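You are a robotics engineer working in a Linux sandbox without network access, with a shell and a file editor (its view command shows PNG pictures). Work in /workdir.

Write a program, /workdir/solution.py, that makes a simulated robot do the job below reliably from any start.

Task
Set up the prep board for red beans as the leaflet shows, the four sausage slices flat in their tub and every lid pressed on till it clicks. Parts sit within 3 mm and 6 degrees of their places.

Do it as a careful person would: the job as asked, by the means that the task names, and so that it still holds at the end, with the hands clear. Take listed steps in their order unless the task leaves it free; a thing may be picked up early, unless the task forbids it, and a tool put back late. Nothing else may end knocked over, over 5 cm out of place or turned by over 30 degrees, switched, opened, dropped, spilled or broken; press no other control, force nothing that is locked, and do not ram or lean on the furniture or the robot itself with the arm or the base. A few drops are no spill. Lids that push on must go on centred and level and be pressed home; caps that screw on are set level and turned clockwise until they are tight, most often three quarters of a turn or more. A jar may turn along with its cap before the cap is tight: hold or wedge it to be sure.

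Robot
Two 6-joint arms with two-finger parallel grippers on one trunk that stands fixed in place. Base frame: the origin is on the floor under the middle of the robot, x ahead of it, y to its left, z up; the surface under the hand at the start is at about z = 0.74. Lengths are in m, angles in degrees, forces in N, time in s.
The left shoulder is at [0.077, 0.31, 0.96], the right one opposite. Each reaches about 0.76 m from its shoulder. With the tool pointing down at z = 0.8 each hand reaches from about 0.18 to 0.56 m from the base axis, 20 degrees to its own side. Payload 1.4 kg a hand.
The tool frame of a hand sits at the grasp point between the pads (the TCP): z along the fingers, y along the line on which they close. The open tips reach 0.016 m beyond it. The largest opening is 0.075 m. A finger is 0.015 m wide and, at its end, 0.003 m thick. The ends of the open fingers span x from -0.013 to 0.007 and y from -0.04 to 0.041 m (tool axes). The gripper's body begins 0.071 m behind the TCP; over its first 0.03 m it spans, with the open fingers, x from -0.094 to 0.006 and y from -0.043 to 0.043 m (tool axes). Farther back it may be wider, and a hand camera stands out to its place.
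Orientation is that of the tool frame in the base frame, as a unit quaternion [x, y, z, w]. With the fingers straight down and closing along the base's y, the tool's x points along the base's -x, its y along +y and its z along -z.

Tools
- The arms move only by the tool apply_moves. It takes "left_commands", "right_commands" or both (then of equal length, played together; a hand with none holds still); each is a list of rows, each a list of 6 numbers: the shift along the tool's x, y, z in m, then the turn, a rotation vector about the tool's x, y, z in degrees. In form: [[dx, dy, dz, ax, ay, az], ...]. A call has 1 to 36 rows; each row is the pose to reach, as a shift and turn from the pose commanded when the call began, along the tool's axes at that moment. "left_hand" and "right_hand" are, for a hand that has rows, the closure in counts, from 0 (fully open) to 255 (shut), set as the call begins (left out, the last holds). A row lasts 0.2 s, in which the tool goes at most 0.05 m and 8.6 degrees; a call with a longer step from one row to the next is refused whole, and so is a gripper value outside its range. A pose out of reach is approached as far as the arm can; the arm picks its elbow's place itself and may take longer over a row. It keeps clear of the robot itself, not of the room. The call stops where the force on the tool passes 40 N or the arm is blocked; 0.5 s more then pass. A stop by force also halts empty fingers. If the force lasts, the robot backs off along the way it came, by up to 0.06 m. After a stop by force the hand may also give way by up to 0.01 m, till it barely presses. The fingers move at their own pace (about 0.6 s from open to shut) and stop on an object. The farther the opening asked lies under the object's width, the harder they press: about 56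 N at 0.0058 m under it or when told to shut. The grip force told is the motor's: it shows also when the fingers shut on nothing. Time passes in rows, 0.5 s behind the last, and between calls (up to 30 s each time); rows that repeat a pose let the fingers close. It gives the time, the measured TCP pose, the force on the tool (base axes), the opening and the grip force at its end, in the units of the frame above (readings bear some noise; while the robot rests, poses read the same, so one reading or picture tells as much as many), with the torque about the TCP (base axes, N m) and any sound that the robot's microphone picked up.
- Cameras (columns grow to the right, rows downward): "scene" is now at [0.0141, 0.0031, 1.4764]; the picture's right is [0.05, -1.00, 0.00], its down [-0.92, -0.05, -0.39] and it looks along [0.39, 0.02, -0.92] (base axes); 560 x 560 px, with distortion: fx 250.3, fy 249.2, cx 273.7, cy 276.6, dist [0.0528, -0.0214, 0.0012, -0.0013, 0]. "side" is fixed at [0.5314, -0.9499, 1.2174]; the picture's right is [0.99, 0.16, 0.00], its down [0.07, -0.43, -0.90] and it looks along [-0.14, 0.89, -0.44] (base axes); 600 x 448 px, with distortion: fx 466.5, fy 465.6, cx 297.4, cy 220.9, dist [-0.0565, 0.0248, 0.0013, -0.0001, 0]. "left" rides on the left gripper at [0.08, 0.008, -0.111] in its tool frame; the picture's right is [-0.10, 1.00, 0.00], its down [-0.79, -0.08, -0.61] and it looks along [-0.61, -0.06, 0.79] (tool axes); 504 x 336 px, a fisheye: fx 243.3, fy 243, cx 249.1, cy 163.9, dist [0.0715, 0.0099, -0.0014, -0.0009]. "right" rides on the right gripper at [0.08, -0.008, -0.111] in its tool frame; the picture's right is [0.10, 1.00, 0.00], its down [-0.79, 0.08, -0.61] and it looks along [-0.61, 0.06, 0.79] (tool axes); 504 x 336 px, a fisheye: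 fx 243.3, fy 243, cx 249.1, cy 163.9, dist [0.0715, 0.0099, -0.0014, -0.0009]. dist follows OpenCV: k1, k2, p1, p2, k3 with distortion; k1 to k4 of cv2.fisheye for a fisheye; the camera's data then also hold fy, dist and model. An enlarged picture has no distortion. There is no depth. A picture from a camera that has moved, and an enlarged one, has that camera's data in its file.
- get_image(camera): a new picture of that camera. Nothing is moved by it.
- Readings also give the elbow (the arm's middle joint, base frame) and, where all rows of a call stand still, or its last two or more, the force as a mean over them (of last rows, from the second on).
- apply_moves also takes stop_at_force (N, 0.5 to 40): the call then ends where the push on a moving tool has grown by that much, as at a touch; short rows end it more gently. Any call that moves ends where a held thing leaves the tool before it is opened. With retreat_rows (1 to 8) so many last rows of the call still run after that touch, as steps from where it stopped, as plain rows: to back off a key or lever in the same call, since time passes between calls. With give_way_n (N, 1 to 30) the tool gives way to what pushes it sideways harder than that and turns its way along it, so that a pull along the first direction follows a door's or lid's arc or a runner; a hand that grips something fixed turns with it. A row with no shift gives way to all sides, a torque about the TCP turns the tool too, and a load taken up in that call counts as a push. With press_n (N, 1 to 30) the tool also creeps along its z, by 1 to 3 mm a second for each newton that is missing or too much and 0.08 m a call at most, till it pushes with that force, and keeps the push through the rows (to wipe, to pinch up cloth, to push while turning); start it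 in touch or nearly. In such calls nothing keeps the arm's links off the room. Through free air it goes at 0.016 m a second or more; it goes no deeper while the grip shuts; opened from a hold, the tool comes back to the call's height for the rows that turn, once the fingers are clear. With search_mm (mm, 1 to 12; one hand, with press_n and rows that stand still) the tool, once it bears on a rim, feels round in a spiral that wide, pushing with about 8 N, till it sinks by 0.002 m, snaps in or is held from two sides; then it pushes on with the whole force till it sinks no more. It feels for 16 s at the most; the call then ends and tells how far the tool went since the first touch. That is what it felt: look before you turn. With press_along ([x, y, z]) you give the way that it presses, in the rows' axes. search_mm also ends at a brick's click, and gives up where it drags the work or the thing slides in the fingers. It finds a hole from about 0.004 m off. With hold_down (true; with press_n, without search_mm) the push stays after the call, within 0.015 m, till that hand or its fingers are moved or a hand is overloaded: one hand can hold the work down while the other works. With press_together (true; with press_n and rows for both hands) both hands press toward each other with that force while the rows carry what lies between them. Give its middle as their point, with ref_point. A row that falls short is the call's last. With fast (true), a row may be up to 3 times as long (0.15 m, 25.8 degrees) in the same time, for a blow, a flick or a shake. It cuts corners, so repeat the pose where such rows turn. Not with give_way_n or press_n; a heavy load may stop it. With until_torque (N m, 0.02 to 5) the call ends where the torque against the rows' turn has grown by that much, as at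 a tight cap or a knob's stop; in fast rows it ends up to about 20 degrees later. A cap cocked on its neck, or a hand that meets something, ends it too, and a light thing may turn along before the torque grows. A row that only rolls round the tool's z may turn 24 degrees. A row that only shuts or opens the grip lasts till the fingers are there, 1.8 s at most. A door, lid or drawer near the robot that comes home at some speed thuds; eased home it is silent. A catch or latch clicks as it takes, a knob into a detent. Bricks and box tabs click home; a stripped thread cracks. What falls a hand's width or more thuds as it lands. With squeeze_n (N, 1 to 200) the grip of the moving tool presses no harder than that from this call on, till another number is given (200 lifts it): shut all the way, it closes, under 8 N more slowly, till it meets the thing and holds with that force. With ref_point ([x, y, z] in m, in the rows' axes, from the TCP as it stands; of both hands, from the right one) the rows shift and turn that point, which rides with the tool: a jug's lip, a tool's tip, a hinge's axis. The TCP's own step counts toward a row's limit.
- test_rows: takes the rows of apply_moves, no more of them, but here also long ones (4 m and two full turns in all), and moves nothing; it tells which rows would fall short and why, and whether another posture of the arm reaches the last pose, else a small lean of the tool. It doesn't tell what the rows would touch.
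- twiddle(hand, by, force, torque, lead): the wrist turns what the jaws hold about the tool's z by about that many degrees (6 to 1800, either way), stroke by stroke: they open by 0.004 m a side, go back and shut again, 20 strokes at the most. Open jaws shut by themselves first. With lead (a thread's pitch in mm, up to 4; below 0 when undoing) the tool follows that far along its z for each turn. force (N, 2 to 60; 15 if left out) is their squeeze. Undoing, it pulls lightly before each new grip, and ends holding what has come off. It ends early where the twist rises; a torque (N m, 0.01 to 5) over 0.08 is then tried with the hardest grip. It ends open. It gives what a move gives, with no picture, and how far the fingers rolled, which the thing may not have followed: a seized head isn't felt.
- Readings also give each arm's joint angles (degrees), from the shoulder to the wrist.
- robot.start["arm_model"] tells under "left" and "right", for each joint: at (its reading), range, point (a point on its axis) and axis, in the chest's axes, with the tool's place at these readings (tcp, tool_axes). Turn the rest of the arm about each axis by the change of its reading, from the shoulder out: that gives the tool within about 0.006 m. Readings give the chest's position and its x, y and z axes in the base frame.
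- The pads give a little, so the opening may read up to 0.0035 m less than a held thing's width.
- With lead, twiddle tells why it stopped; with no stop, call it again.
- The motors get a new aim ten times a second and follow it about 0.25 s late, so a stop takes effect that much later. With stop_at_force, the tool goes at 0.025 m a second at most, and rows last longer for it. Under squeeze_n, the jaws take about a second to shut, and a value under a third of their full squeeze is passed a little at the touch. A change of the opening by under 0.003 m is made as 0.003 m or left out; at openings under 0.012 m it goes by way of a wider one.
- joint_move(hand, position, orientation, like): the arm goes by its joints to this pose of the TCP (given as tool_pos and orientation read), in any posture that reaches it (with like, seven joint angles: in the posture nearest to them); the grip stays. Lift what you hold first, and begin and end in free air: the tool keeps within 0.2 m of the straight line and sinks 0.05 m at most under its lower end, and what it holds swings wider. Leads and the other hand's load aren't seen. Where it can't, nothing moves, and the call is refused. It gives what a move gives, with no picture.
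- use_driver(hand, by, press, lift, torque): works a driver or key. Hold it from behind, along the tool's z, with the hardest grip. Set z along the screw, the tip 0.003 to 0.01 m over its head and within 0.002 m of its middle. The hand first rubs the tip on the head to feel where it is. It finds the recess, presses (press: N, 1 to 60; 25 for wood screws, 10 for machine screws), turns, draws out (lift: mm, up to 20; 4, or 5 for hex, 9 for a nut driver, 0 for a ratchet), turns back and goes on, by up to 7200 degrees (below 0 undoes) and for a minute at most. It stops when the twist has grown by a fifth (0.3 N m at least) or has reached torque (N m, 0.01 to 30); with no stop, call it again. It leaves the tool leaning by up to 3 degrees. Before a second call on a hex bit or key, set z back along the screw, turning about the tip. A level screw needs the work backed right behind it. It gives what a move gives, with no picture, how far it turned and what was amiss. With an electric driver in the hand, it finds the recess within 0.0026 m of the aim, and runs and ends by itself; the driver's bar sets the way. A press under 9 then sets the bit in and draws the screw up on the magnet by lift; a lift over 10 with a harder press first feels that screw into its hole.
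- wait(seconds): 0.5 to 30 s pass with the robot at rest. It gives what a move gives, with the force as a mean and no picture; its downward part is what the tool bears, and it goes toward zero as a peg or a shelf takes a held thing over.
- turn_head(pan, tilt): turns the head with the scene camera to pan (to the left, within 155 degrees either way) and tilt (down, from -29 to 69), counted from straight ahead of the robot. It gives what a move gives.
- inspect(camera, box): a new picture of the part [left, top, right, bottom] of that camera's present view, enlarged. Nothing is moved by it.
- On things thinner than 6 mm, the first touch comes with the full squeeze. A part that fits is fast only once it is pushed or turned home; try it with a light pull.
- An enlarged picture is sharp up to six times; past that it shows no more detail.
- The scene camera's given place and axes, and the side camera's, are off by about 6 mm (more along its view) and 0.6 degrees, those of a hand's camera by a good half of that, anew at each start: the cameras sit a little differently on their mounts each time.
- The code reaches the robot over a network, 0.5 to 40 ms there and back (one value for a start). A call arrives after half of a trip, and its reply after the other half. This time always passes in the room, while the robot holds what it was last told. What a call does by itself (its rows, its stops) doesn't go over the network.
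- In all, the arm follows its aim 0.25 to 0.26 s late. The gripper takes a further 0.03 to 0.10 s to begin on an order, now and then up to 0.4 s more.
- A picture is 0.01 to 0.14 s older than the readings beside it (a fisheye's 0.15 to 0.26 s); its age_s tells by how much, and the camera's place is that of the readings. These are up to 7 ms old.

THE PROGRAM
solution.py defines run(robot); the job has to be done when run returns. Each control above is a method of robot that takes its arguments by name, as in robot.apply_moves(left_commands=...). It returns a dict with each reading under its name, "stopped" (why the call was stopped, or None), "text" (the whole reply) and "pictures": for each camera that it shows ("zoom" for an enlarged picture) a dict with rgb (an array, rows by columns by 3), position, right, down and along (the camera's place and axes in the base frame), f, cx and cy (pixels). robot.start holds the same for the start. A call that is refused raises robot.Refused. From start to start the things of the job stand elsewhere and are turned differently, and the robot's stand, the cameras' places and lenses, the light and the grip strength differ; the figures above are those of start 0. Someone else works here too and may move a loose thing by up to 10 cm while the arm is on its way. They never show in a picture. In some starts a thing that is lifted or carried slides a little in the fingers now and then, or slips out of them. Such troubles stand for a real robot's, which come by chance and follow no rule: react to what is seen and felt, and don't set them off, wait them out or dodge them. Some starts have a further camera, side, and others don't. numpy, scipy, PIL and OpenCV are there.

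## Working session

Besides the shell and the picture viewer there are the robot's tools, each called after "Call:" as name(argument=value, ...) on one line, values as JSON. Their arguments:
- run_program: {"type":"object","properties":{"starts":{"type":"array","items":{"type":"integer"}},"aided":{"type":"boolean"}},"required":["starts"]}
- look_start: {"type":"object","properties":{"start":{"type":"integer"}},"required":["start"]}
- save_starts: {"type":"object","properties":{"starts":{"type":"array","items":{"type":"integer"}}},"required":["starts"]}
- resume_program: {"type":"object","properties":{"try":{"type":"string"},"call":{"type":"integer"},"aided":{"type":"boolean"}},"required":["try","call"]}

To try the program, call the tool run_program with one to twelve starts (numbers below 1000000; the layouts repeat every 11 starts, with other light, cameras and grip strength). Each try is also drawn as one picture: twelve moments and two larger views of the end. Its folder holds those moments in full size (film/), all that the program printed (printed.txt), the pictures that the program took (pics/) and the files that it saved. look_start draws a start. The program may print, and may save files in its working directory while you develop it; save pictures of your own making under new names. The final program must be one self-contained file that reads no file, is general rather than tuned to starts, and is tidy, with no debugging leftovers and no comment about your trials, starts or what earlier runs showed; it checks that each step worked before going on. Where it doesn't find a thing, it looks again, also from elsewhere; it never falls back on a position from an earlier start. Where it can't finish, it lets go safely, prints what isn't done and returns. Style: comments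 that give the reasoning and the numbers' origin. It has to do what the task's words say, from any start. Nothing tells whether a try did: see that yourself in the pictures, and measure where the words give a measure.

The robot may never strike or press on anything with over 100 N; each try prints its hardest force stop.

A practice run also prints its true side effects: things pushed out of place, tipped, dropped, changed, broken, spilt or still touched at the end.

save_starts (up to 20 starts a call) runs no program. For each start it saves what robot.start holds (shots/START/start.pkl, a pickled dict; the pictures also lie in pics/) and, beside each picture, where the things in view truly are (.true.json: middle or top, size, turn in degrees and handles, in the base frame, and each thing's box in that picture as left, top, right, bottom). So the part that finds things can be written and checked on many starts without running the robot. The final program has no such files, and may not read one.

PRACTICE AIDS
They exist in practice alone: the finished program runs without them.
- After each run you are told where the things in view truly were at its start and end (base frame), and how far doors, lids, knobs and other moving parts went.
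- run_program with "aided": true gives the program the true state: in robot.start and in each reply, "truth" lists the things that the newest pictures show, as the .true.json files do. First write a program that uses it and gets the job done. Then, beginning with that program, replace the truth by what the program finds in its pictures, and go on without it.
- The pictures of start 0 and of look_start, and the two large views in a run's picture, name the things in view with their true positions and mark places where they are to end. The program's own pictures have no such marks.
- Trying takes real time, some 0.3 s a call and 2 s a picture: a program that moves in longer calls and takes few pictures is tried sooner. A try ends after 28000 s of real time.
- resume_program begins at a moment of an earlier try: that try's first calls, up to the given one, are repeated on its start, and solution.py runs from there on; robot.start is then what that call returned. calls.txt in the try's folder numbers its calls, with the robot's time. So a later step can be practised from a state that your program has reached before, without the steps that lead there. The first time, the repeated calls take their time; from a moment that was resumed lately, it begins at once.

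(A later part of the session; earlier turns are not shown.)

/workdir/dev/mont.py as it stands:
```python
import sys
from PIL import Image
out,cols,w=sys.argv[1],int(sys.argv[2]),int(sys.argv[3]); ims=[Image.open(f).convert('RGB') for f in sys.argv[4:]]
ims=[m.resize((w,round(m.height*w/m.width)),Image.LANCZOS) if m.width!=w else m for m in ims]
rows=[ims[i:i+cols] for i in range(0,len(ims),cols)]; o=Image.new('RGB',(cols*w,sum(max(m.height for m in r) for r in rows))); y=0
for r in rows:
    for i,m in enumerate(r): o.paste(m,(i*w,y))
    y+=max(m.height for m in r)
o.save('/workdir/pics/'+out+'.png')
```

Call:
run_program(starts=[12,20], aided=true)

```text
start 12: the program ran to its end; ended at 1273 s after 787 calls; force stops 0; side effects: pb celery lid is still touched; picture: runs/018_start12/film.png
truly, at the start (base frame, m): prep board middle [0.567, 0.129, 0.751], turned -90.0 degrees; celery tub middle [0.424, 0.383, 0.77], turned 139.0 degrees; pepper tub middle [0.387, 0.503, 0.77], turned 14.0 degrees; onion tub middle [0.686, 0.367, 0.77], turned -16.0 degrees; sausage tub middle [0.373, 0.243, 0.77], turned 48.0 degrees; cajun seasoning jar middle [0.47, 0.537, 0.768], turned 66.0 degrees; black pepper jar middle [0.503, 0.392, 0.768], turned 152.0 degrees; bouillon jar middle [0.5, 0.46, 0.768], turned -15.0 degrees; thyme jar middle [0.688, 0.041, 0.768], turned -123.0 degrees; thick sausage slice middle [0.337, 0.139, 0.746], turned 9.0 degrees; thick sausage slice middle [0.694, 0.161, 0.746], turned 26.0 degrees; thick sausage slice middle [0.356, -0.111, 0.746], turned 59.0 degrees; thick sausage slice middle [0.429, -0.405, 0.746], turned 142.0 degrees; tub lid middle [0.675, -0.1, 0.747], turned 106.0 degrees; tub lid middle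 [0.684, -0.248, 0.747], turned -145.0 degrees; tub lid middle [0.791, -0.363, 0.747], turned 68.0 degrees
truly, at the end (base frame, m): prep board middle [0.567, 0.129, 0.751], turned -90.0 degrees; celery tub middle [0.61, 0.249, 0.778], turned 132.0 degrees; pepper tub middle [0.61, 0.169, 0.778], turned -52.0 degrees; onion tub middle [0.61, 0.089, 0.778], turned -84.0 degrees; sausage tub middle [0.61, 0.009, 0.778], turned 16.0 degrees; cajun seasoning jar middle [0.47, 0.537, 0.768], turned 66.0 degrees; black pepper jar middle [0.503, 0.392, 0.768], turned 152.0 degrees; thyme jar middle [0.688, 0.041, 0.768], turned -123.0 degrees; thick sausage slice middle [0.611, 0.011, 0.758], turned -2.0 degrees; thick sausage slice middle [0.694, 0.161, 0.746], turned 26.0 degrees; thick sausage slice middle [0.61, 0.01, 0.783], turned 75.0 degrees; thick sausage slice middle [0.613, 0.011, 0.771], turned -153.0 degrees; tub lid middle [0.614, 0.246, 0.811], turned 140.0 degrees; tub lid middle [0.61, 0.169, 0.807], turned -109.0 degrees; tub lid middle [0.61, 0.089, 0.807], turned 116.0 degrees; tub lid middle [0.61, 0.009, 0.807], turned -163.0 degrees
[180] Trouble: the sausage slice is not where it was.
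[199] Trouble: the sausage slice is not where it was.
[215] Trouble: the sausage slice is not where it was.
[230] Trouble: the sausage slice is not where it was.
[245] Trouble: the sausage slice is not where it was.
[260] Trouble: the sausage slice is not where it was.
[276] Trouble: the sausage slice is not where it was.
[291] Trouble: the sausage slice is not where it was.
[308] Trouble: the sausage slice is not where it was.
[323] Trouble: the sausage slice is not where it was.
[338] Trouble: the sausage slice is not where it was.
[353] Trouble: the sausage slice is not where it was.
[469] Trouble: the white lid is not where it was.
[481] Trouble: the white lid is not where it was.
[493] Trouble: the white lid is not where it was.
[505] Trouble: the white lid is not where it was.
[624] Trouble: the yellow lid is not where it was.
[636] Trouble: the yellow lid is not where it was.
[658] Trouble: the yellow lid has not clicked.
[682] Trouble: the yellow lid has not clicked.
[705] Trouble: the yellow lid has not clicked.
[726] Trouble: the yellow lid has not clicked.
[746] Trouble: the yellow lid has not clicked.
[766] Trouble: the yellow lid has not clicked.
[787] Trouble: the yellow lid has not clicked.

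start 20: the program ran to its end; ended at 1164 s after 696 calls; force stops 0; side effects: none; picture: runs/018_start20/film.png
truly, at the start (base frame, m): prep board middle [0.514, -0.135, 0.751], turned -94.0 degrees; celery tub middle [0.582, 0.08, 0.77], turned 179.0 degrees; pepper tub middle [0.521, 0.341, 0.77], turned -35.0 degrees; onion tub middle [0.353, 0.129, 0.77], turned -142.0 degrees; sausage tub middle [0.469, 0.117, 0.77], turned 102.0 degrees; cajun seasoning jar middle [0.32, 0.236, 0.768], turned 97.0 degrees; black pepper jar middle [0.558, 0.16, 0.768], turned -146.0 degrees; bouillon jar middle [0.667, 0.222, 0.768], turned -5.0 degrees; thyme jar middle [0.508, 0.254, 0.768], turned -37.0 degrees; thick sausage slice middle [0.747, -0.425, 0.746], turned -60.0 degrees; thick sausage slice middle [0.332, -0.344, 0.746], turned 25.0 degrees; thick sausage slice middle [0.435, -0.531, 0.746], turned 90.0 degrees; thick sausage slice middle [0.358, -0.003, 0.746], turned -89.0 degrees; tub lid middle [0.611, -0.369, 0.747], turned -88.0 degrees; tub lid middle [0.497, -0.652, 0.747], turned 45.0 degrees; tub lid middle [0.608, -0.65, 0.747], turned 83.0 degrees
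truly, at the end (base frame, m): prep board middle [0.514, -0.135, 0.751], turned -94.0 degrees; celery tub middle [0.565, -0.018, 0.778], turned -171.0 degrees; pepper tub middle [0.559, -0.097, 0.778], turned -113.0 degrees; onion tub middle [0.554, -0.177, 0.778], turned -151.0 degrees; sausage tub middle [0.549, -0.258, 0.778], turned 101.0 degrees; cajun seasoning jar middle [0.486, -0.013, 0.776], turned 144.0 degrees; black pepper jar middle [0.481, -0.092, 0.776], turned -154.0 degrees; bouillon jar middle [0.475, -0.172, 0.776], turned -66.0 degrees; thyme jar middle [0.47, -0.252, 0.776], turned -149.0 degrees; thick sausage slice middle [0.551, -0.258, 0.771], turned -44.0 degrees; thick sausage slice middle [0.549, -0.259, 0.783], turned 80.0 degrees; thick sausage slice middle [0.548, -0.257, 0.758], turned 127.0 degrees; thick sausage slice middle [0.55, -0.257, 0.796], turned -139.0 degrees; tub lid middle [0.565, -0.018, 0.807], turned -2.0 degrees; tub lid middle [0.559, -0.097, 0.807], turned 126.0 degrees; tub lid middle [0.554, -0.177, 0.807], turned 171.0 degrees
[383] Trouble: the red lid has not clicked.
[406] Trouble: the red lid has not clicked.
[429] Trouble: the red lid has not clicked.
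[453] Trouble: the red lid has not clicked.
[473] Trouble: the red lid has not clicked.
[494] Trouble: the red lid has not clicked.
[514] Trouble: the red lid has not clicked.
[534] Trouble: the red lid has not clicked.
[554] Trouble: the red lid has not clicked.
[573] Trouble: the red lid has not clicked.
[668] Trouble: the right hand stopped in row 6 (right hand): the held thing left the tool.
```

```bash
cd /workdir/runs/018_start12; awk -F'[][]' '$2>=170 && $2<=200' log.txt | cut -c1-200; grep -E "TRUE new|FORGET|SUSPECT|DRAW" log.txt | cut -c1-170 | head -50
```

```text
[170]   r send n=5 t=278.4 {'pace': 0.035, 'rest': 0} op=None z=0.8461 err=[1.0, 1.2, -2.4, -0.0, 0.1, 0.0] F=[0.3, -1.0, -0.9] w=0.0465 g=0.2 
[171]   r send n=18 t=283.5 {'pace': 0.035, 'rest': 5} op=None z=1.3150 err=[1.6, 3.0, 5.0, -0.3, -0.0, 0.6] F=[-0.1, 0.2, -0.9] w=0.0465 g=0.1 
[172]   l send n=16 t=288.5 {'pace': 0.035, 'rest': 5} op=0.055999999999999994 z=0.8489 err=[-0.7, 3.1, 0.2, 0.0, -0.2, 0.1] F=[-0.2, 0.1, 0.2] w=0.0567 g=0.0 
[173]   view (0.9, 282) corr [-0.3, 2.7, 0.9, 0.1, -0.1, -0.1] {'sausage slice': 0.91}
[173]    target sausage slice | est-true [1.9, 1.5, -0.0] tilt 0
[174]   l send n=1 t=291.2 {'pace': 0.01, 'rest': 3} op=None z=0.7815 err=[1.2, 1.9, 0.9, 0.1, -0.1, -0.1] F=[-0.8, 0.2, 0.8] w=0.0567 g=0.1 
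[175]   view None corr [0.0, 0.3, -1.2, -0.1, -0.0, -0.0] 
[175]    target sausage slice | est-true [1.9, 1.5, -0.0] tilt 0
[176]   l send n=1 t=293.2 {'pace': 0.035, 'rest': 5} op=None z=0.7962 err=[1.2, 0.2, -5.2, -0.0, 0.1, 0.1] F=[0.7, -0.1, -0.7] w=0.0567 g=0.1 
[177]   view (0.51, 36) corr [-0.9, 0.1, -2.1, -0.1, -0.0, -0.0] {'brown jar': 0.06}
[177]    target sausage slice | est-true [1.9, 1.5, -0.0] tilt 0
[178]   l send n=1 t=295.1 {'pace': 0.035, 'rest': 5} op=None z=0.8108 err=[2.0, 0.3, -3.5, -0.0, -0.3, -0.0] F=[1.9, -0.1, -0.5] w=0.0567 g=0.0 
[179]   view (0.88, 65) corr [0.0, -0.4, 0.1, 0.1, 0.0, -0.0] {}
[179]    target sausage slice | est-true [1.9, 1.5, -0.0] tilt 0
[180]   l send n=1 t=297.1 {'pace': 0.035, 'rest': 5} op=None z=0.8324 err=[4.4, 0.1, 1.5, -0.2, -0.7, 0.1] F=[-0.6, 0.2, 0.9] w=0.0567 g=0.1 
[180] PRINT Trouble: the sausage slice is not where it was.
[181]   l send n=5 t=297.8 {'pace': 0.035, 'rest': 0} op=None z=0.8381 err=[6.5, -1.0, -10.1, -0.2, -1.2, -0.0] F=[-0.1, 0.5, 0.9] w=0.0567 g=0.0 
[182]   l send n=17 t=302.8 {'pace': 0.035, 'rest': 5} op=None z=1.2946 err=[3.6, -3.4, -15.4, 0.4, 0.2, -0.4] F=[-0.0, 0.1, -0.8] w=0.0567 g=0.0 
[186] SURVEY 17 missing []
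[186] TAKE sausage slice left tilt 42 bite -2 rel 0 at [0.6901 0.1565 0.74  ] r=0.646 cost 3.8
[187]   l send n=16 t=309.2 {'pace': 0.035, 'rest': 5} op=0.055999999999999994 z=0.8328 err=[2.0, 0.2, -15.8, 0.1, 0.1, -0.1] F=[-2.3, 0.5, 0.1] w=0.0567 g=0.0 
[188]   view (0.91, 274) corr [0.1, 0.1, 1.4, -0.0, -0.0, 0.0] {'sausage slice': 0.95}
[188]    target sausage slice | est-true [1.7, 1.3, -0.0] tilt 0
[189]   l send n=1 t=311.9 {'pace': 0.01, 'rest': 3} op=None z=0.7669 err=[-1.5, -0.8, -13.6, 0.2, 0.4, -0.2] F=[-2.0, 0.8, 0.7] w=0.0567 g=0.1 
[190]   l send n=1 t=313.2 {'pace': 0.01, 'rest': 3} op=None z=0.7693 err=[1.6, -0.6, -11.3, 0.1, -0.0, -0.2] F=[-3.4, 0.8, 0.4] w=0.0567 g=0.2 
[191]   l send n=1 t=314.6 {'pace': 0.01, 'rest': 3} op=None z=0.7696 err=[1.3, -0.6, -11.0, 0.1, -0.0, -0.2] F=[-1.4, 0.0, -0.0] w=0.0567 g=0.1 
[192]   l send n=1 t=315.9 {'pace': 0.01, 'rest': 3} op=None z=0.7686 err=[-1.2, -0.5, -11.9, 0.2, 0.4, -0.2] F=[3.1, -0.6, -0.9] w=0.0567 g=0.0 
[193]   l send n=1 t=317.2 {'pace': 0.01, 'rest': 3} op=None z=0.7710 err=[-0.3, 0.5, -9.6, 0.1, 0.2, -0.1] F=[3.0, -0.7, -0.8] w=0.0567 g=0.0 
[194]   view None corr [-0.3, 0.0, -0.6, -0.0, -0.0, 0.0] 
[194]    target sausage slice | est-true [1.7, 1.3, -0.0] tilt 0
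[195]   l send n=1 t=319.1 {'pace': 0.035, 'rest': 5} op=None z=0.7814 err=[-0.3, 1.2, -9.6, 0.1, 0.1, 0.0] F=[-0.1, 0.1, -0.8] w=0.0567 g=0.1 
[196]   view None corr [-0.1, 1.1, -1.7, 0.0, -0.1, -0.1] 
[196]    target sausage slice | est-true [1.7, 1.3, -0.0] tilt 0
[197]   l send n=1 t=321.1 {'pace': 0.035, 'rest': 5} op=None z=0.7919 err=[-0.1, 0.5, -9.5, 0.0, 0.0, 0.0] F=[1.5, -0.3, -0.7] w=0.0567 g=0.0 
[198]   view (0.51, 40) corr [-0.7, -1.3, -1.7, -0.1, -0.1, 0.1] {'brown jar': 0.0}
[198]    target sausage slice | est-true [1.7, 1.3, -0.0] tilt 0
[199]   l send n=1 t=323.0 {'pace': 0.035, 'rest': 5} op=None z=0.8019 err=[-1.0, 0.5, -8.5, -0.0, -0.1, 0.1] F=[2.4, -0.6, -0.7] w=0.0567 g=0.0 
[199] PRINT Trouble: the sausage slice is not where it was.
[200]   l send n=5 t=324.6 {'pace': 0.035, 'rest': 0} op=None z=0.8414 err=[0.5, 2.5, -7.3, -0.0, 0.0, 0.1] F=[-2.6, -0.7, -1.2] w=0.0567 g=0.0 
[41]    TRUE new place sausage tub [0.373, 0.246, 0.864] tilt 0 nearest old [0.373, 0.243, 0.77]
[42]    TRUE new place sausage tub [0.603, 0.01, 0.856] tilt 1 nearest old [0.373, 0.246, 0.864]
[44]    TRUE new place sausage tub [0.605, 0.011, 0.804] tilt 0 nearest old [0.603, 0.01, 0.856]
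[53]    TRUE new place sausage tub [0.609, 0.008, 0.778] tilt 0 nearest old [0.605, 0.011, 0.804]
[66]    TRUE new place onion tub [0.686, 0.366, 0.855] tilt 1 nearest old [0.686, 0.367, 0.77]
[67]    TRUE new place onion tub [0.606, 0.088, 0.857] tilt 1 nearest old [0.686, 0.366, 0.855]
[69]    TRUE new place onion tub [0.607, 0.09, 0.801] tilt 1 nearest old [0.606, 0.088, 0.857]
[78]    TRUE new place onion tub [0.609, 0.089, 0.778] tilt 0 nearest old [0.607, 0.09, 0.801]
[88]    TRUE new place pepper tub [0.383, 0.503, 0.858] tilt 0 nearest old [0.387, 0.503, 0.77]
[89]    TRUE new place pepper tub [0.606, 0.17, 0.856] tilt 1 nearest old [0.383, 0.503, 0.858]
[91]    TRUE new place pepper tub [0.603, 0.17, 0.8] tilt 0 nearest old [0.606, 0.17, 0.856]
[98]    TRUE new place pepper tub [0.609, 0.17, 0.778] tilt 0 nearest old [0.603, 0.17, 0.8]
[109]    TRUE new place celery tub [0.424, 0.382, 0.857] tilt 0 nearest old [0.424, 0.383, 0.77]
[110]    TRUE new place celery tub [0.609, 0.245, 0.861] tilt 0 nearest old [0.424, 0.382, 0.857]
[112]    TRUE new place celery tub [0.607, 0.249, 0.8] tilt 0 nearest old [0.609, 0.245, 0.861]
[117]    TRUE new place celery tub [0.609, 0.25, 0.778] tilt 0 nearest old [0.607, 0.249, 0.8]
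[132]    TRUE new place thick sausage slice [0.336, 0.137, 0.833] tilt 0 nearest old [0.337, 0.139, 0.746]
[133]    TRUE new place thick sausage slice [0.61, 0.006, 0.84] tilt 0 nearest old [0.694, 0.161, 0.746]
[145]    TRUE new place thick sausage slice [0.61, 0.01, 0.758] tilt 0 nearest old [0.61, 0.006, 0.84]
[156]    TRUE new place thick sausage slice [0.428, -0.405, 0.835] tilt 0 nearest old [0.429, -0.405, 0.746]
[157]    TRUE new place thick sausage slice [0.614, 0.012, 0.844] tilt 0 nearest old [0.61, 0.006, 0.84]
[169]    TRUE new place thick sausage slice [0.612, 0.009, 0.771] tilt 0 nearest old [0.61, 0.01, 0.758]
[368]    TRUE new place thick sausage slice [0.355, -0.109, 0.833] tilt 0 nearest old [0.356, -0.111, 0.746]
[369]    TRUE new place thick sausage slice [0.608, 0.013, 0.838] tilt 0 nearest old [0.61, 0.006, 0.84]
[382]    TRUE new place thick sausage slice [0.608, 0.008, 0.783] tilt 0 nearest old [0.612, 0.009, 0.771]
[415] DRAW_IN white lid [ 0.7749 -0.3679  0.74  ] right [-0.0647  0.0061  0.    ]
[422]    TRUE new place tub lid [0.786, -0.362, 0.747] tilt 0 nearest old [0.791, -0.363, 0.747]
[428] DRAW_IN white lid [ 0.7776 -0.3655  0.74  ] right [-0.0697  0.0064  0.    ]
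[434]    TRUE new place tub lid [0.727, -0.356, 0.747] tilt 0 nearest old [0.786, -0.362, 0.747]
[452]    TRUE new place tub lid [0.727, -0.356, 0.834] tilt 0 nearest old [0.727, -0.356, 0.747]
[453]    TRUE new place tub lid [0.612, 0.091, 0.841] tilt 1 nearest old [0.675, -0.1, 0.747]
[461]    TRUE new place tub lid [0.612, 0.092, 0.812] tilt 9 nearest old [0.612, 0.091, 0.841]
[519]    TRUE new place tub lid [0.61, 0.09, 0.808] tilt 0 nearest old [0.612, 0.092, 0.812]
[538]    TRUE new place tub lid [0.682, -0.247, 0.838] tilt 0 nearest old [0.684, -0.248, 0.747]
[539]    TRUE new place tub lid [0.387, 0.021, 0.834] tilt 1 nearest old [0.61, 0.09, 0.808]
[541]    TRUE new place tub lid [0.391, 0.025, 0.762] tilt 1 nearest old [0.387, 0.021, 0.834]
[545]    TRUE new place tub lid [0.391, 0.026, 0.747] tilt 0 nearest old [0.391, 0.025, 0.762]
[558]    TRUE new place tub lid [0.393, 0.026, 0.837] tilt 1 nearest old [0.387, 0.021, 0.834]
[559]    TRUE new place tub lid [0.617, 0.168, 0.837] tilt 0 nearest old [0.612, 0.091, 0.841]
[570]    TRUE new place tub lid [0.61, 0.17, 0.808] tilt 0 nearest old [0.617, 0.168, 0.837]
[592]    TRUE new place tub lid [0.674, -0.1, 0.832] tilt 0 nearest old [0.675, -0.1, 0.747]
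[593]    TRUE new place tub lid [0.347, 0.024, 0.834] tilt 0 nearest old [0.387, 0.021, 0.834]
[595]    TRUE new place tub lid [0.349, 0.023, 0.758] tilt 0 nearest old [0.391, 0.025, 0.762]
[598]    TRUE new place tub lid [0.351, 0.026, 0.747] tilt 0 nearest old [0.349, 0.023, 0.758]
[609]    TRUE new place tub lid [0.353, 0.026, 0.835] tilt 0 nearest old [0.347, 0.024, 0.834]
[610]    TRUE new place tub lid [0.613, 0.248, 0.839] tilt 1 nearest old [0.617, 0.168, 0.837]
[617]    TRUE new place tub lid [0.612, 0.247, 0.811] tilt 12 nearest old [0.613, 0.248, 0.839]
```

```bash
cd /workdir/runs/018_start12; awk -F'[][]' '($2>=447 && $2<=470) || ($2>=606 && $2<=624)' log.txt | cut -c1-185 | sed "s/{'pace': //; s/op=None //"; cd /workdir/dev; python3 mont.py m1 4 400 ../runs/018_start12/v0{173,175,179,455,464,466,612,619}.jpg
```

```text
[447]   r send n=1 t=711.7 0.01} z=0.7754 err=[2.3, -0.8, 0.8, 0.1, -0.1, -0.2] F=[-1.4, 0.6, 0.4] w=0.0749 g=0.0 
[448]   r send n=1 t=712.8 0.01} z=0.7735 err=[0.8, -0.8, -1.1, 0.2, 0.1, -0.3] F=[2.9, 0.0, -0.2] w=0.0749 g=0.0 
[449]   r send n=1 t=714.3 0.005, 'stop_at_force': 8} z=0.7595 err=[0.7, 0.2, -0.2, 0.1, 0.3, -0.2] F=[-3.2, 0.4, 0.5] w=0.0749 g=0.2 
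[450]   r send n=0 t=717.5 {'rest': 7, 'squeeze_n': 15} op=0 z=0.7606 err=[3.0, 0.4, 1.0, 0.1, -0.5, -0.2] F=[0.6, 0.0, 0.6] w=0.0592 g=13.2 
[451]   r send n=0 t=718.4  z=0.7606 err=[3.0, 0.4, 1.0, 0.1, -0.5, -0.2] F=[2.4, 0.0, 0.6] w=0.0592 g=13.8 
[451] PUT_ON right tilt 49 bite 2 rel 10 at [0.6031 0.0853 0.8027] r=0.666 cost 2.9
[452]    TRUE new place tub lid [0.727, -0.356, 0.834] tilt 0 nearest old [0.727, -0.356, 0.747]
[452]   r send n=5 t=720.1 0.035, 'rest': 0} z=0.8493 err=[-0.4, -0.1, -3.3, 0.1, 0.1, 0.2] F=[0.5, -0.9, -1.8] w=0.0592 g=13.3 
[453]    TRUE new place tub lid [0.612, 0.091, 0.841] tilt 1 nearest old [0.675, -0.1, 0.747]
[453]   r send n=14 t=724.5 0.035, 'rest': 5} z=0.8539 err=[1.1, 0.1, 1.4, 0.1, -0.2, -0.3] F=[-2.7, -1.5, 0.1] w=0.0592 g=13.2 
[454]   view (0.9, 550) corr [-0.8, -0.6, 0.7, -0.1, -0.2, -0.0] {}
[454]   held white lid 0.36  change [-0.2, -0.4, 0.1, 0.1, 0.1, -0.1] lean 0.4 foot [0.604  0.0846 0.8342] | est-true [-1.1, -2.0, 0.2] tilt 1
[455]    TRUE in hand tub lid [18.4, 1.0, 21.1] tilt 1
[455]   r send n=1 t=726.3 0.01, 'rest': 3} z=0.8403 err=[1.1, -1.0, 1.9, -0.3, 0.2, -0.2] F=[-0.5, 0.2, 0.4] w=0.0592 g=12.6 
[456]    TRUE in hand tub lid [7.7, 1.6, 13.0] tilt 1
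[456]   view (0.84, 281) corr [-0.6, 0.4, -0.0, -0.1, 0.1, -0.1] {}
[456]   held white lid 0.42  change [-0.1, 0.1, -0.1, 0.1, -0.0, -0.2] lean 0.6 foot [0.6033 0.0839 0.8196] | est-true [-1.0, -1.7, 0.6] tilt 1
[457]    TRUE in hand tub lid [12.2, 0.2, 16.5] tilt 1
[457]   r send n=1 t=728.1 0.003} z=0.8337 err=[0.6, -1.0, 1.6, -0.3, 0.4, -0.1] F=[1.0, 1.4, 0.1] w=0.0592 g=13.3 
[458]    TRUE in hand tub lid [6.9, -0.0, 13.0] tilt 1
[458]   r send n=1 t=729.3 0.003} z=0.8332 err=[0.4, -0.2, 1.1, -0.2, 0.4, -0.0] F=[-2.5, -1.6, 0.1] w=0.0592 g=13.4 
[459]    TRUE in hand tub lid [11.9, -0.8, 18.6] tilt 8
[459]   r send n=1 t=731.0 0.003, 'stop_at_force': 6} z=0.8249 err=[0.4, 1.7, 3.9, 0.1, 0.0, 0.0] F=[-2.5, -1.9, 2.3] w=0.0592 g=13.0 
[459]   lower white lid left 2.2
[460]    TRUE in hand tub lid [7.1, -1.4, 11.5] tilt 9
[460]   r send n=0 t=732.3 {'rest': 4} op=0.06899999999999999 z=0.8242 err=[0.7, 1.5, 3.2, 0.1, 0.0, 0.0] F=[-0.2, -0.2, 1.0] w=0.0693 g=0.2 
[460] PRESS_HOME white lid
[461]    TRUE new place tub lid [0.612, 0.092, 0.812] tilt 9 nearest old [0.612, 0.091, 0.841]
[461]   r send n=5 t=734.1 0.035, 'rest': 0} z=0.8472 err=[1.9, 2.6, -0.7, 0.2, -0.3, 0.1] F=[-3.2, -2.1, 0.3] w=0.0693 g=0.1 
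[462]   r send n=20 t=739.6 0.035, 'rest': 5} z=1.3104 err=[2.5, 5.1, 0.4, -0.3, -0.2, 0.4] F=[-0.3, 0.5, -0.9] w=0.0693 g=0.1 
[463]   l send n=16 t=744.4 0.035, 'rest': 5} op=0.075 z=0.8491 err=[4.4, -2.3, 0.0, 0.1, 0.0, -0.1] F=[-2.6, 1.2, -0.2] w=0.0745 g=0.0 
[464]   view (0.61, 223) corr [-0.4, -1.1, 0.3, -0.1, 0.0, -0.1] {'white lid': 0.18}
[464]    target white lid | est-true [-2.1, -1.9, -2.7] tilt 9
[465]   l send n=1 t=746.4 0.035, 'rest': 5} z=0.8686 err=[2.0, -2.0, -0.8, -0.0, -0.0, -0.0] F=[-2.7, 1.0, -0.0] w=0.0745 g=0.0 
[466]   view (0.67, 263) corr [0.1, 0.3, -0.2, 0.0, -0.0, -0.0] {'white tub': 0.4, 'red tub': 0.47, 'white lid': 0.22}
[466]    target white lid | est-true [-2.1, -1.9, -2.7] tilt 9
[467]   l send n=1 t=748.3 0.035, 'rest': 5} z=0.8884 err=[1.9, -1.7, -0.0, 0.0, 0.0, 0.0] F=[-2.8, 1.3, -0.1] w=0.0745 g=0.1 
[468]   view (0.67, 270) corr [-0.8, -0.3, 0.3, 0.0, -0.0, 0.1] {'white tub': 0.44, 'red tub': 0.33, 'white lid': 0.19}
[468]    target white lid | est-true [-2.1, -1.9, -2.7] tilt 9
[469]   l send n=1 t=750.3 0.035, 'rest': 5} z=0.9072 err=[1.3, -2.1, -1.5, 0.1, 0.5, -0.1] F=[0.6, -0.2, 0.2] w=0.0745 g=0.0 
[469] PRINT Trouble: the white lid is not where it was.
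[470]   l send n=15 t=754.9 0.035, 'rest': 5} z=1.3130 err=[4.2, -3.0, 3.0, 0.2, -0.0, -0.0] F=[-0.0, -0.3, -1.1] w=0.0745 g=0.1 
[606]   l send n=1 t=984.5 0.005, 'stop_at_force': 8} z=0.7615 err=[0.2, 0.1, 0.2, 0.6, 0.4, 0.1] F=[-0.6, 0.5, 0.8] w=0.0749 g=0.0 
[607]   l send n=0 t=987.6 {'rest': 7, 'squeeze_n': 15} op=0 z=0.7619 err=[0.9, -0.9, 0.6, 0.3, 0.4, 0.1] F=[0.0, 0.0, 0.1] w=0.0592 g=13.3 
[608]   l send n=0 t=988.5  z=0.7618 err=[0.9, -0.9, 0.5, 0.3, 0.4, 0.1] F=[0.0, -0.0, 0.3] w=0.0592 g=13.4 
[608] PUT_ON left tilt 29 bite 1 rel -40 at [0.6044 0.2454 0.8016] r=0.547 cost 1.4
[609]    TRUE new place tub lid [0.353, 0.026, 0.835] tilt 0 nearest old [0.347, 0.024, 0.834]
[609]   l send n=5 t=990.3 0.035, 'rest': 0} z=0.8501 err=[3.4, 0.6, -3.7, 0.1, 0.1, 0.2] F=[-0.2, 0.0, -0.9] w=0.0592 g=13.3 
[610]    TRUE new place tub lid [0.613, 0.248, 0.839] tilt 1 nearest old [0.617, 0.168, 0.837]
[610]   l send n=12 t=994.2 0.035, 'rest': 5} z=0.8530 err=[1.8, -1.1, -0.7, 0.4, 0.5, 0.2] F=[1.4, 0.0, 0.1] w=0.0592 g=12.6 
[611]   view (0.82, 425) corr [0.7, 0.5, 0.8, 0.1, -0.0, -0.0] {}
[611]   held yellow lid 0.53  change [-0.2, -0.7, -0.7, -0.0, -0.2, 0.0] lean 0.5 foot [0.6061 0.2446 0.8326] | est-true [-1.1, 0.4, 0.6] tilt 1
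[612]    TRUE in hand tub lid [16.8, -2.3, 29.3] tilt 1
[612]   l send n=1 t=996.0 0.01, 'rest': 3} z=0.8349 err=[0.6, -1.1, -3.1, 0.4, 0.4, -0.0] F=[3.4, -0.0, 0.1] w=0.0592 g=13.0 
[613]    TRUE in hand tub lid [7.4, -0.3, 13.0] tilt 1
[613]   view (0.78, 277) corr [-0.7, 0.2, -0.9, -0.1, 0.2, 0.1] {'green lid': 0.47}
[613]   held yellow lid 0.45  change [-0.4, 0.3, -0.2, 0.0, -0.2, -0.0] lean 0.5 foot [0.6038 0.2438 0.8132] | est-true [-1.1, 0.6, 0.2] tilt 1
[614]    TRUE in hand tub lid [7.3, 0.6, 15.2] tilt 1
[614]   l send n=1 t=997.5 0.003} z=0.8301 err=[0.1, 0.1, -1.6, 0.1, 0.4, 0.1] F=[1.9, 0.2, -0.2] w=0.0592 g=12.8 
[615]    TRUE in hand tub lid [7.8, -0.4, 16.4] tilt 12
[615]   l send n=1 t=999.0 0.003, 'stop_at_force': 6} z=0.8243 err=[0.8, -0.5, 3.6, -0.1, 0.1, 0.1] F=[-0.5, -0.2, 0.4] w=0.0592 g=12.9 TOUCH
[615]   lower yellow lid left 2.1
[616]    TRUE in hand tub lid [6.5, -0.6, 11.6] tilt 12
[616]   l send n=0 t=1000.5 {'rest': 4} op=0.06899999999999999 z=0.8244 err=[0.9, -0.4, 0.1, -0.1, 0.1, 0.1] F=[-0.2, 0.3, 0.1] w=0.0693 g=0.0 
[616] PRESS_HOME yellow lid
[617]    TRUE new place tub lid [0.612, 0.247, 0.811] tilt 12 nearest old [0.613, 0.248, 0.839]
[617]   l send n=5 t=1002.2 0.035, 'rest': 0} z=0.8472 err=[0.2, -0.7, -2.5, 0.0, -0.0, 0.0] F=[0.2, -0.5, -0.5] w=0.0693 g=0.0 
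[618]   l send n=7 t=1005.2 0.035, 'rest': 5} op=0.075 z=0.8477 err=[-1.3, -0.0, -1.6, -0.2, 0.6, -0.0] F=[2.4, -0.2, -0.3] w=0.0749 g=0.1 
[619]   view (0.57, 185) corr [-0.7, -0.3, -0.8, -0.1, -0.0, -0.1] {'green tub': 0.21, 'yellow lid': 0.21}
[619]    target yellow lid | est-true [-1.5, 1.3, -2.5] tilt 12
[620]   l send n=1 t=1007.1 0.035, 'rest': 5} z=0.8653 err=[1.5, 0.3, -1.7, 0.1, 0.1, 0.1] F=[0.8, 0.1, -0.6] w=0.0749 g=0.2 
[621]   view (0.59, 198) corr [-0.4, 0.2, -0.0, 0.0, -0.0, -0.1] {'yellow tub': 0.33, 'green tub': 0.18, 'yellow lid': 0.28}
[621]    target yellow lid | est-true [-1.5, 1.3, -2.5] tilt 12
[622]   l send n=1 t=1009.1 0.035, 'rest': 5} z=0.8840 err=[1.1, 1.0, -1.3, -0.0, -0.0, 0.1] F=[-0.9, 0.1, -0.7] w=0.0749 g=0.2 
[623]   view (0.63, 220) corr [0.0, -0.2, -0.1, -0.1, -0.0, -0.1] {'yellow tub': 0.38, 'green tub': 0.0, 'yellow lid': 0.3}
[623]    target yellow lid | est-true [-1.5, 1.3, -2.5] tilt 12
[624]   l send n=1 t=1011.1 0.035, 'rest': 5} z=0.9049 err=[0.5, 1.1, 0.8, -0.0, -0.1, 0.1] F=[-1.6, 0.1, -0.5] w=0.0749 g=0.0 
[624] PRINT Trouble: the yellow lid is not where it was.Traceback (most recent call last):
  File "/workdir/dev/mont.py", line 3, in <module>
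    out,cols,w=sys.argv[1],int(sys.argv[2]),int(sys.argv[3]); ims=[Image.open(f).convert('RGB') for f in sys.argv[4:]]
                                                                   ~~~~~~~~~~^^^
    fp = builtins.open(filename, "rb")
FileNotFoundError: [Errno 2] No such file or directory: '../runs/018_start12/v0455.jpg'
```

View /workdir/pics/m1.png

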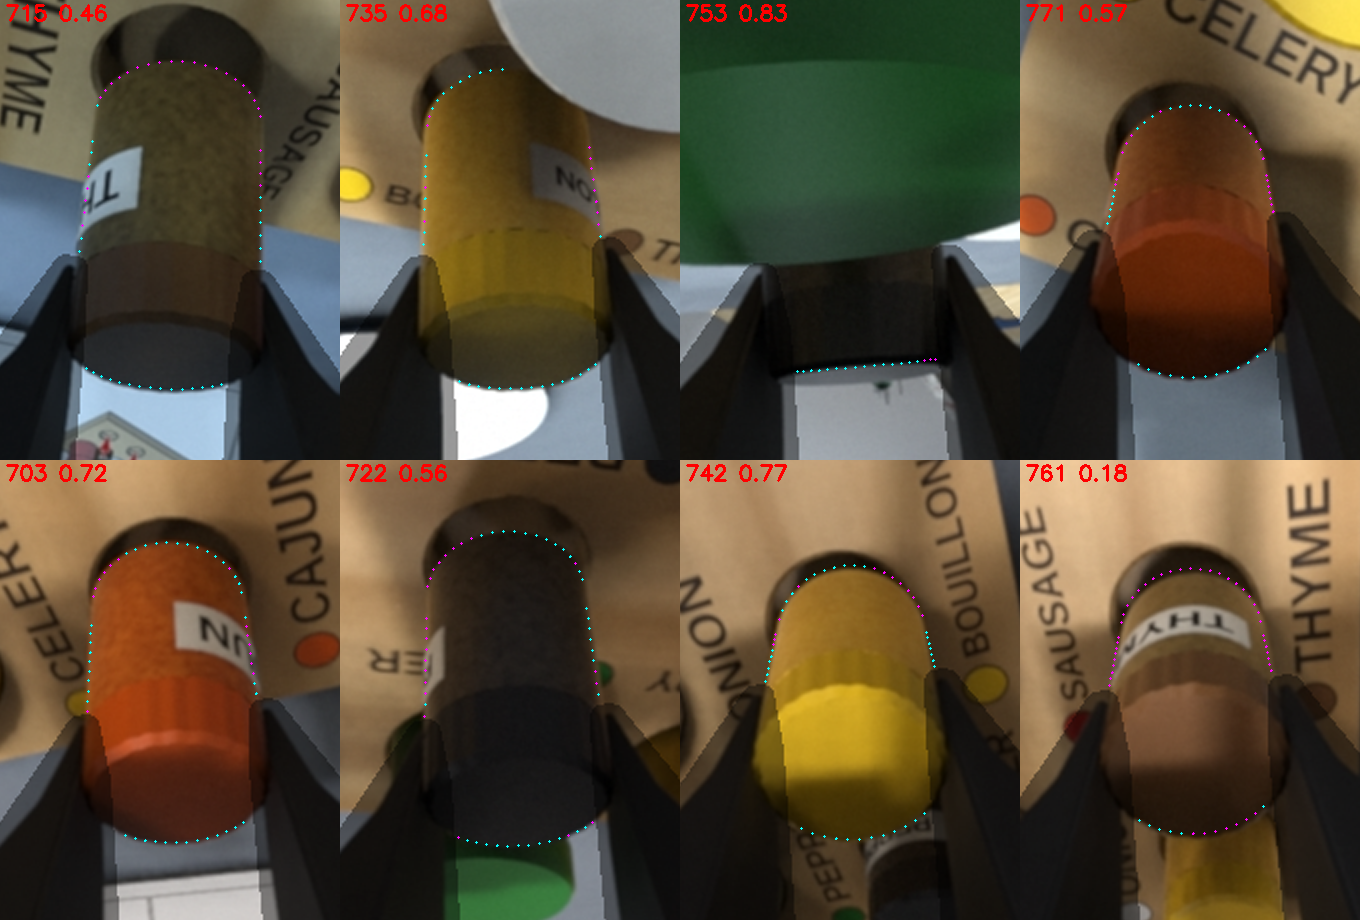

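```bash
cd /workdir/dev; python3 mont.py m1 3 500 ../runs/018_start12/v0{175,179,456,464,613,619}.jpg
```

```text
(no output)
```

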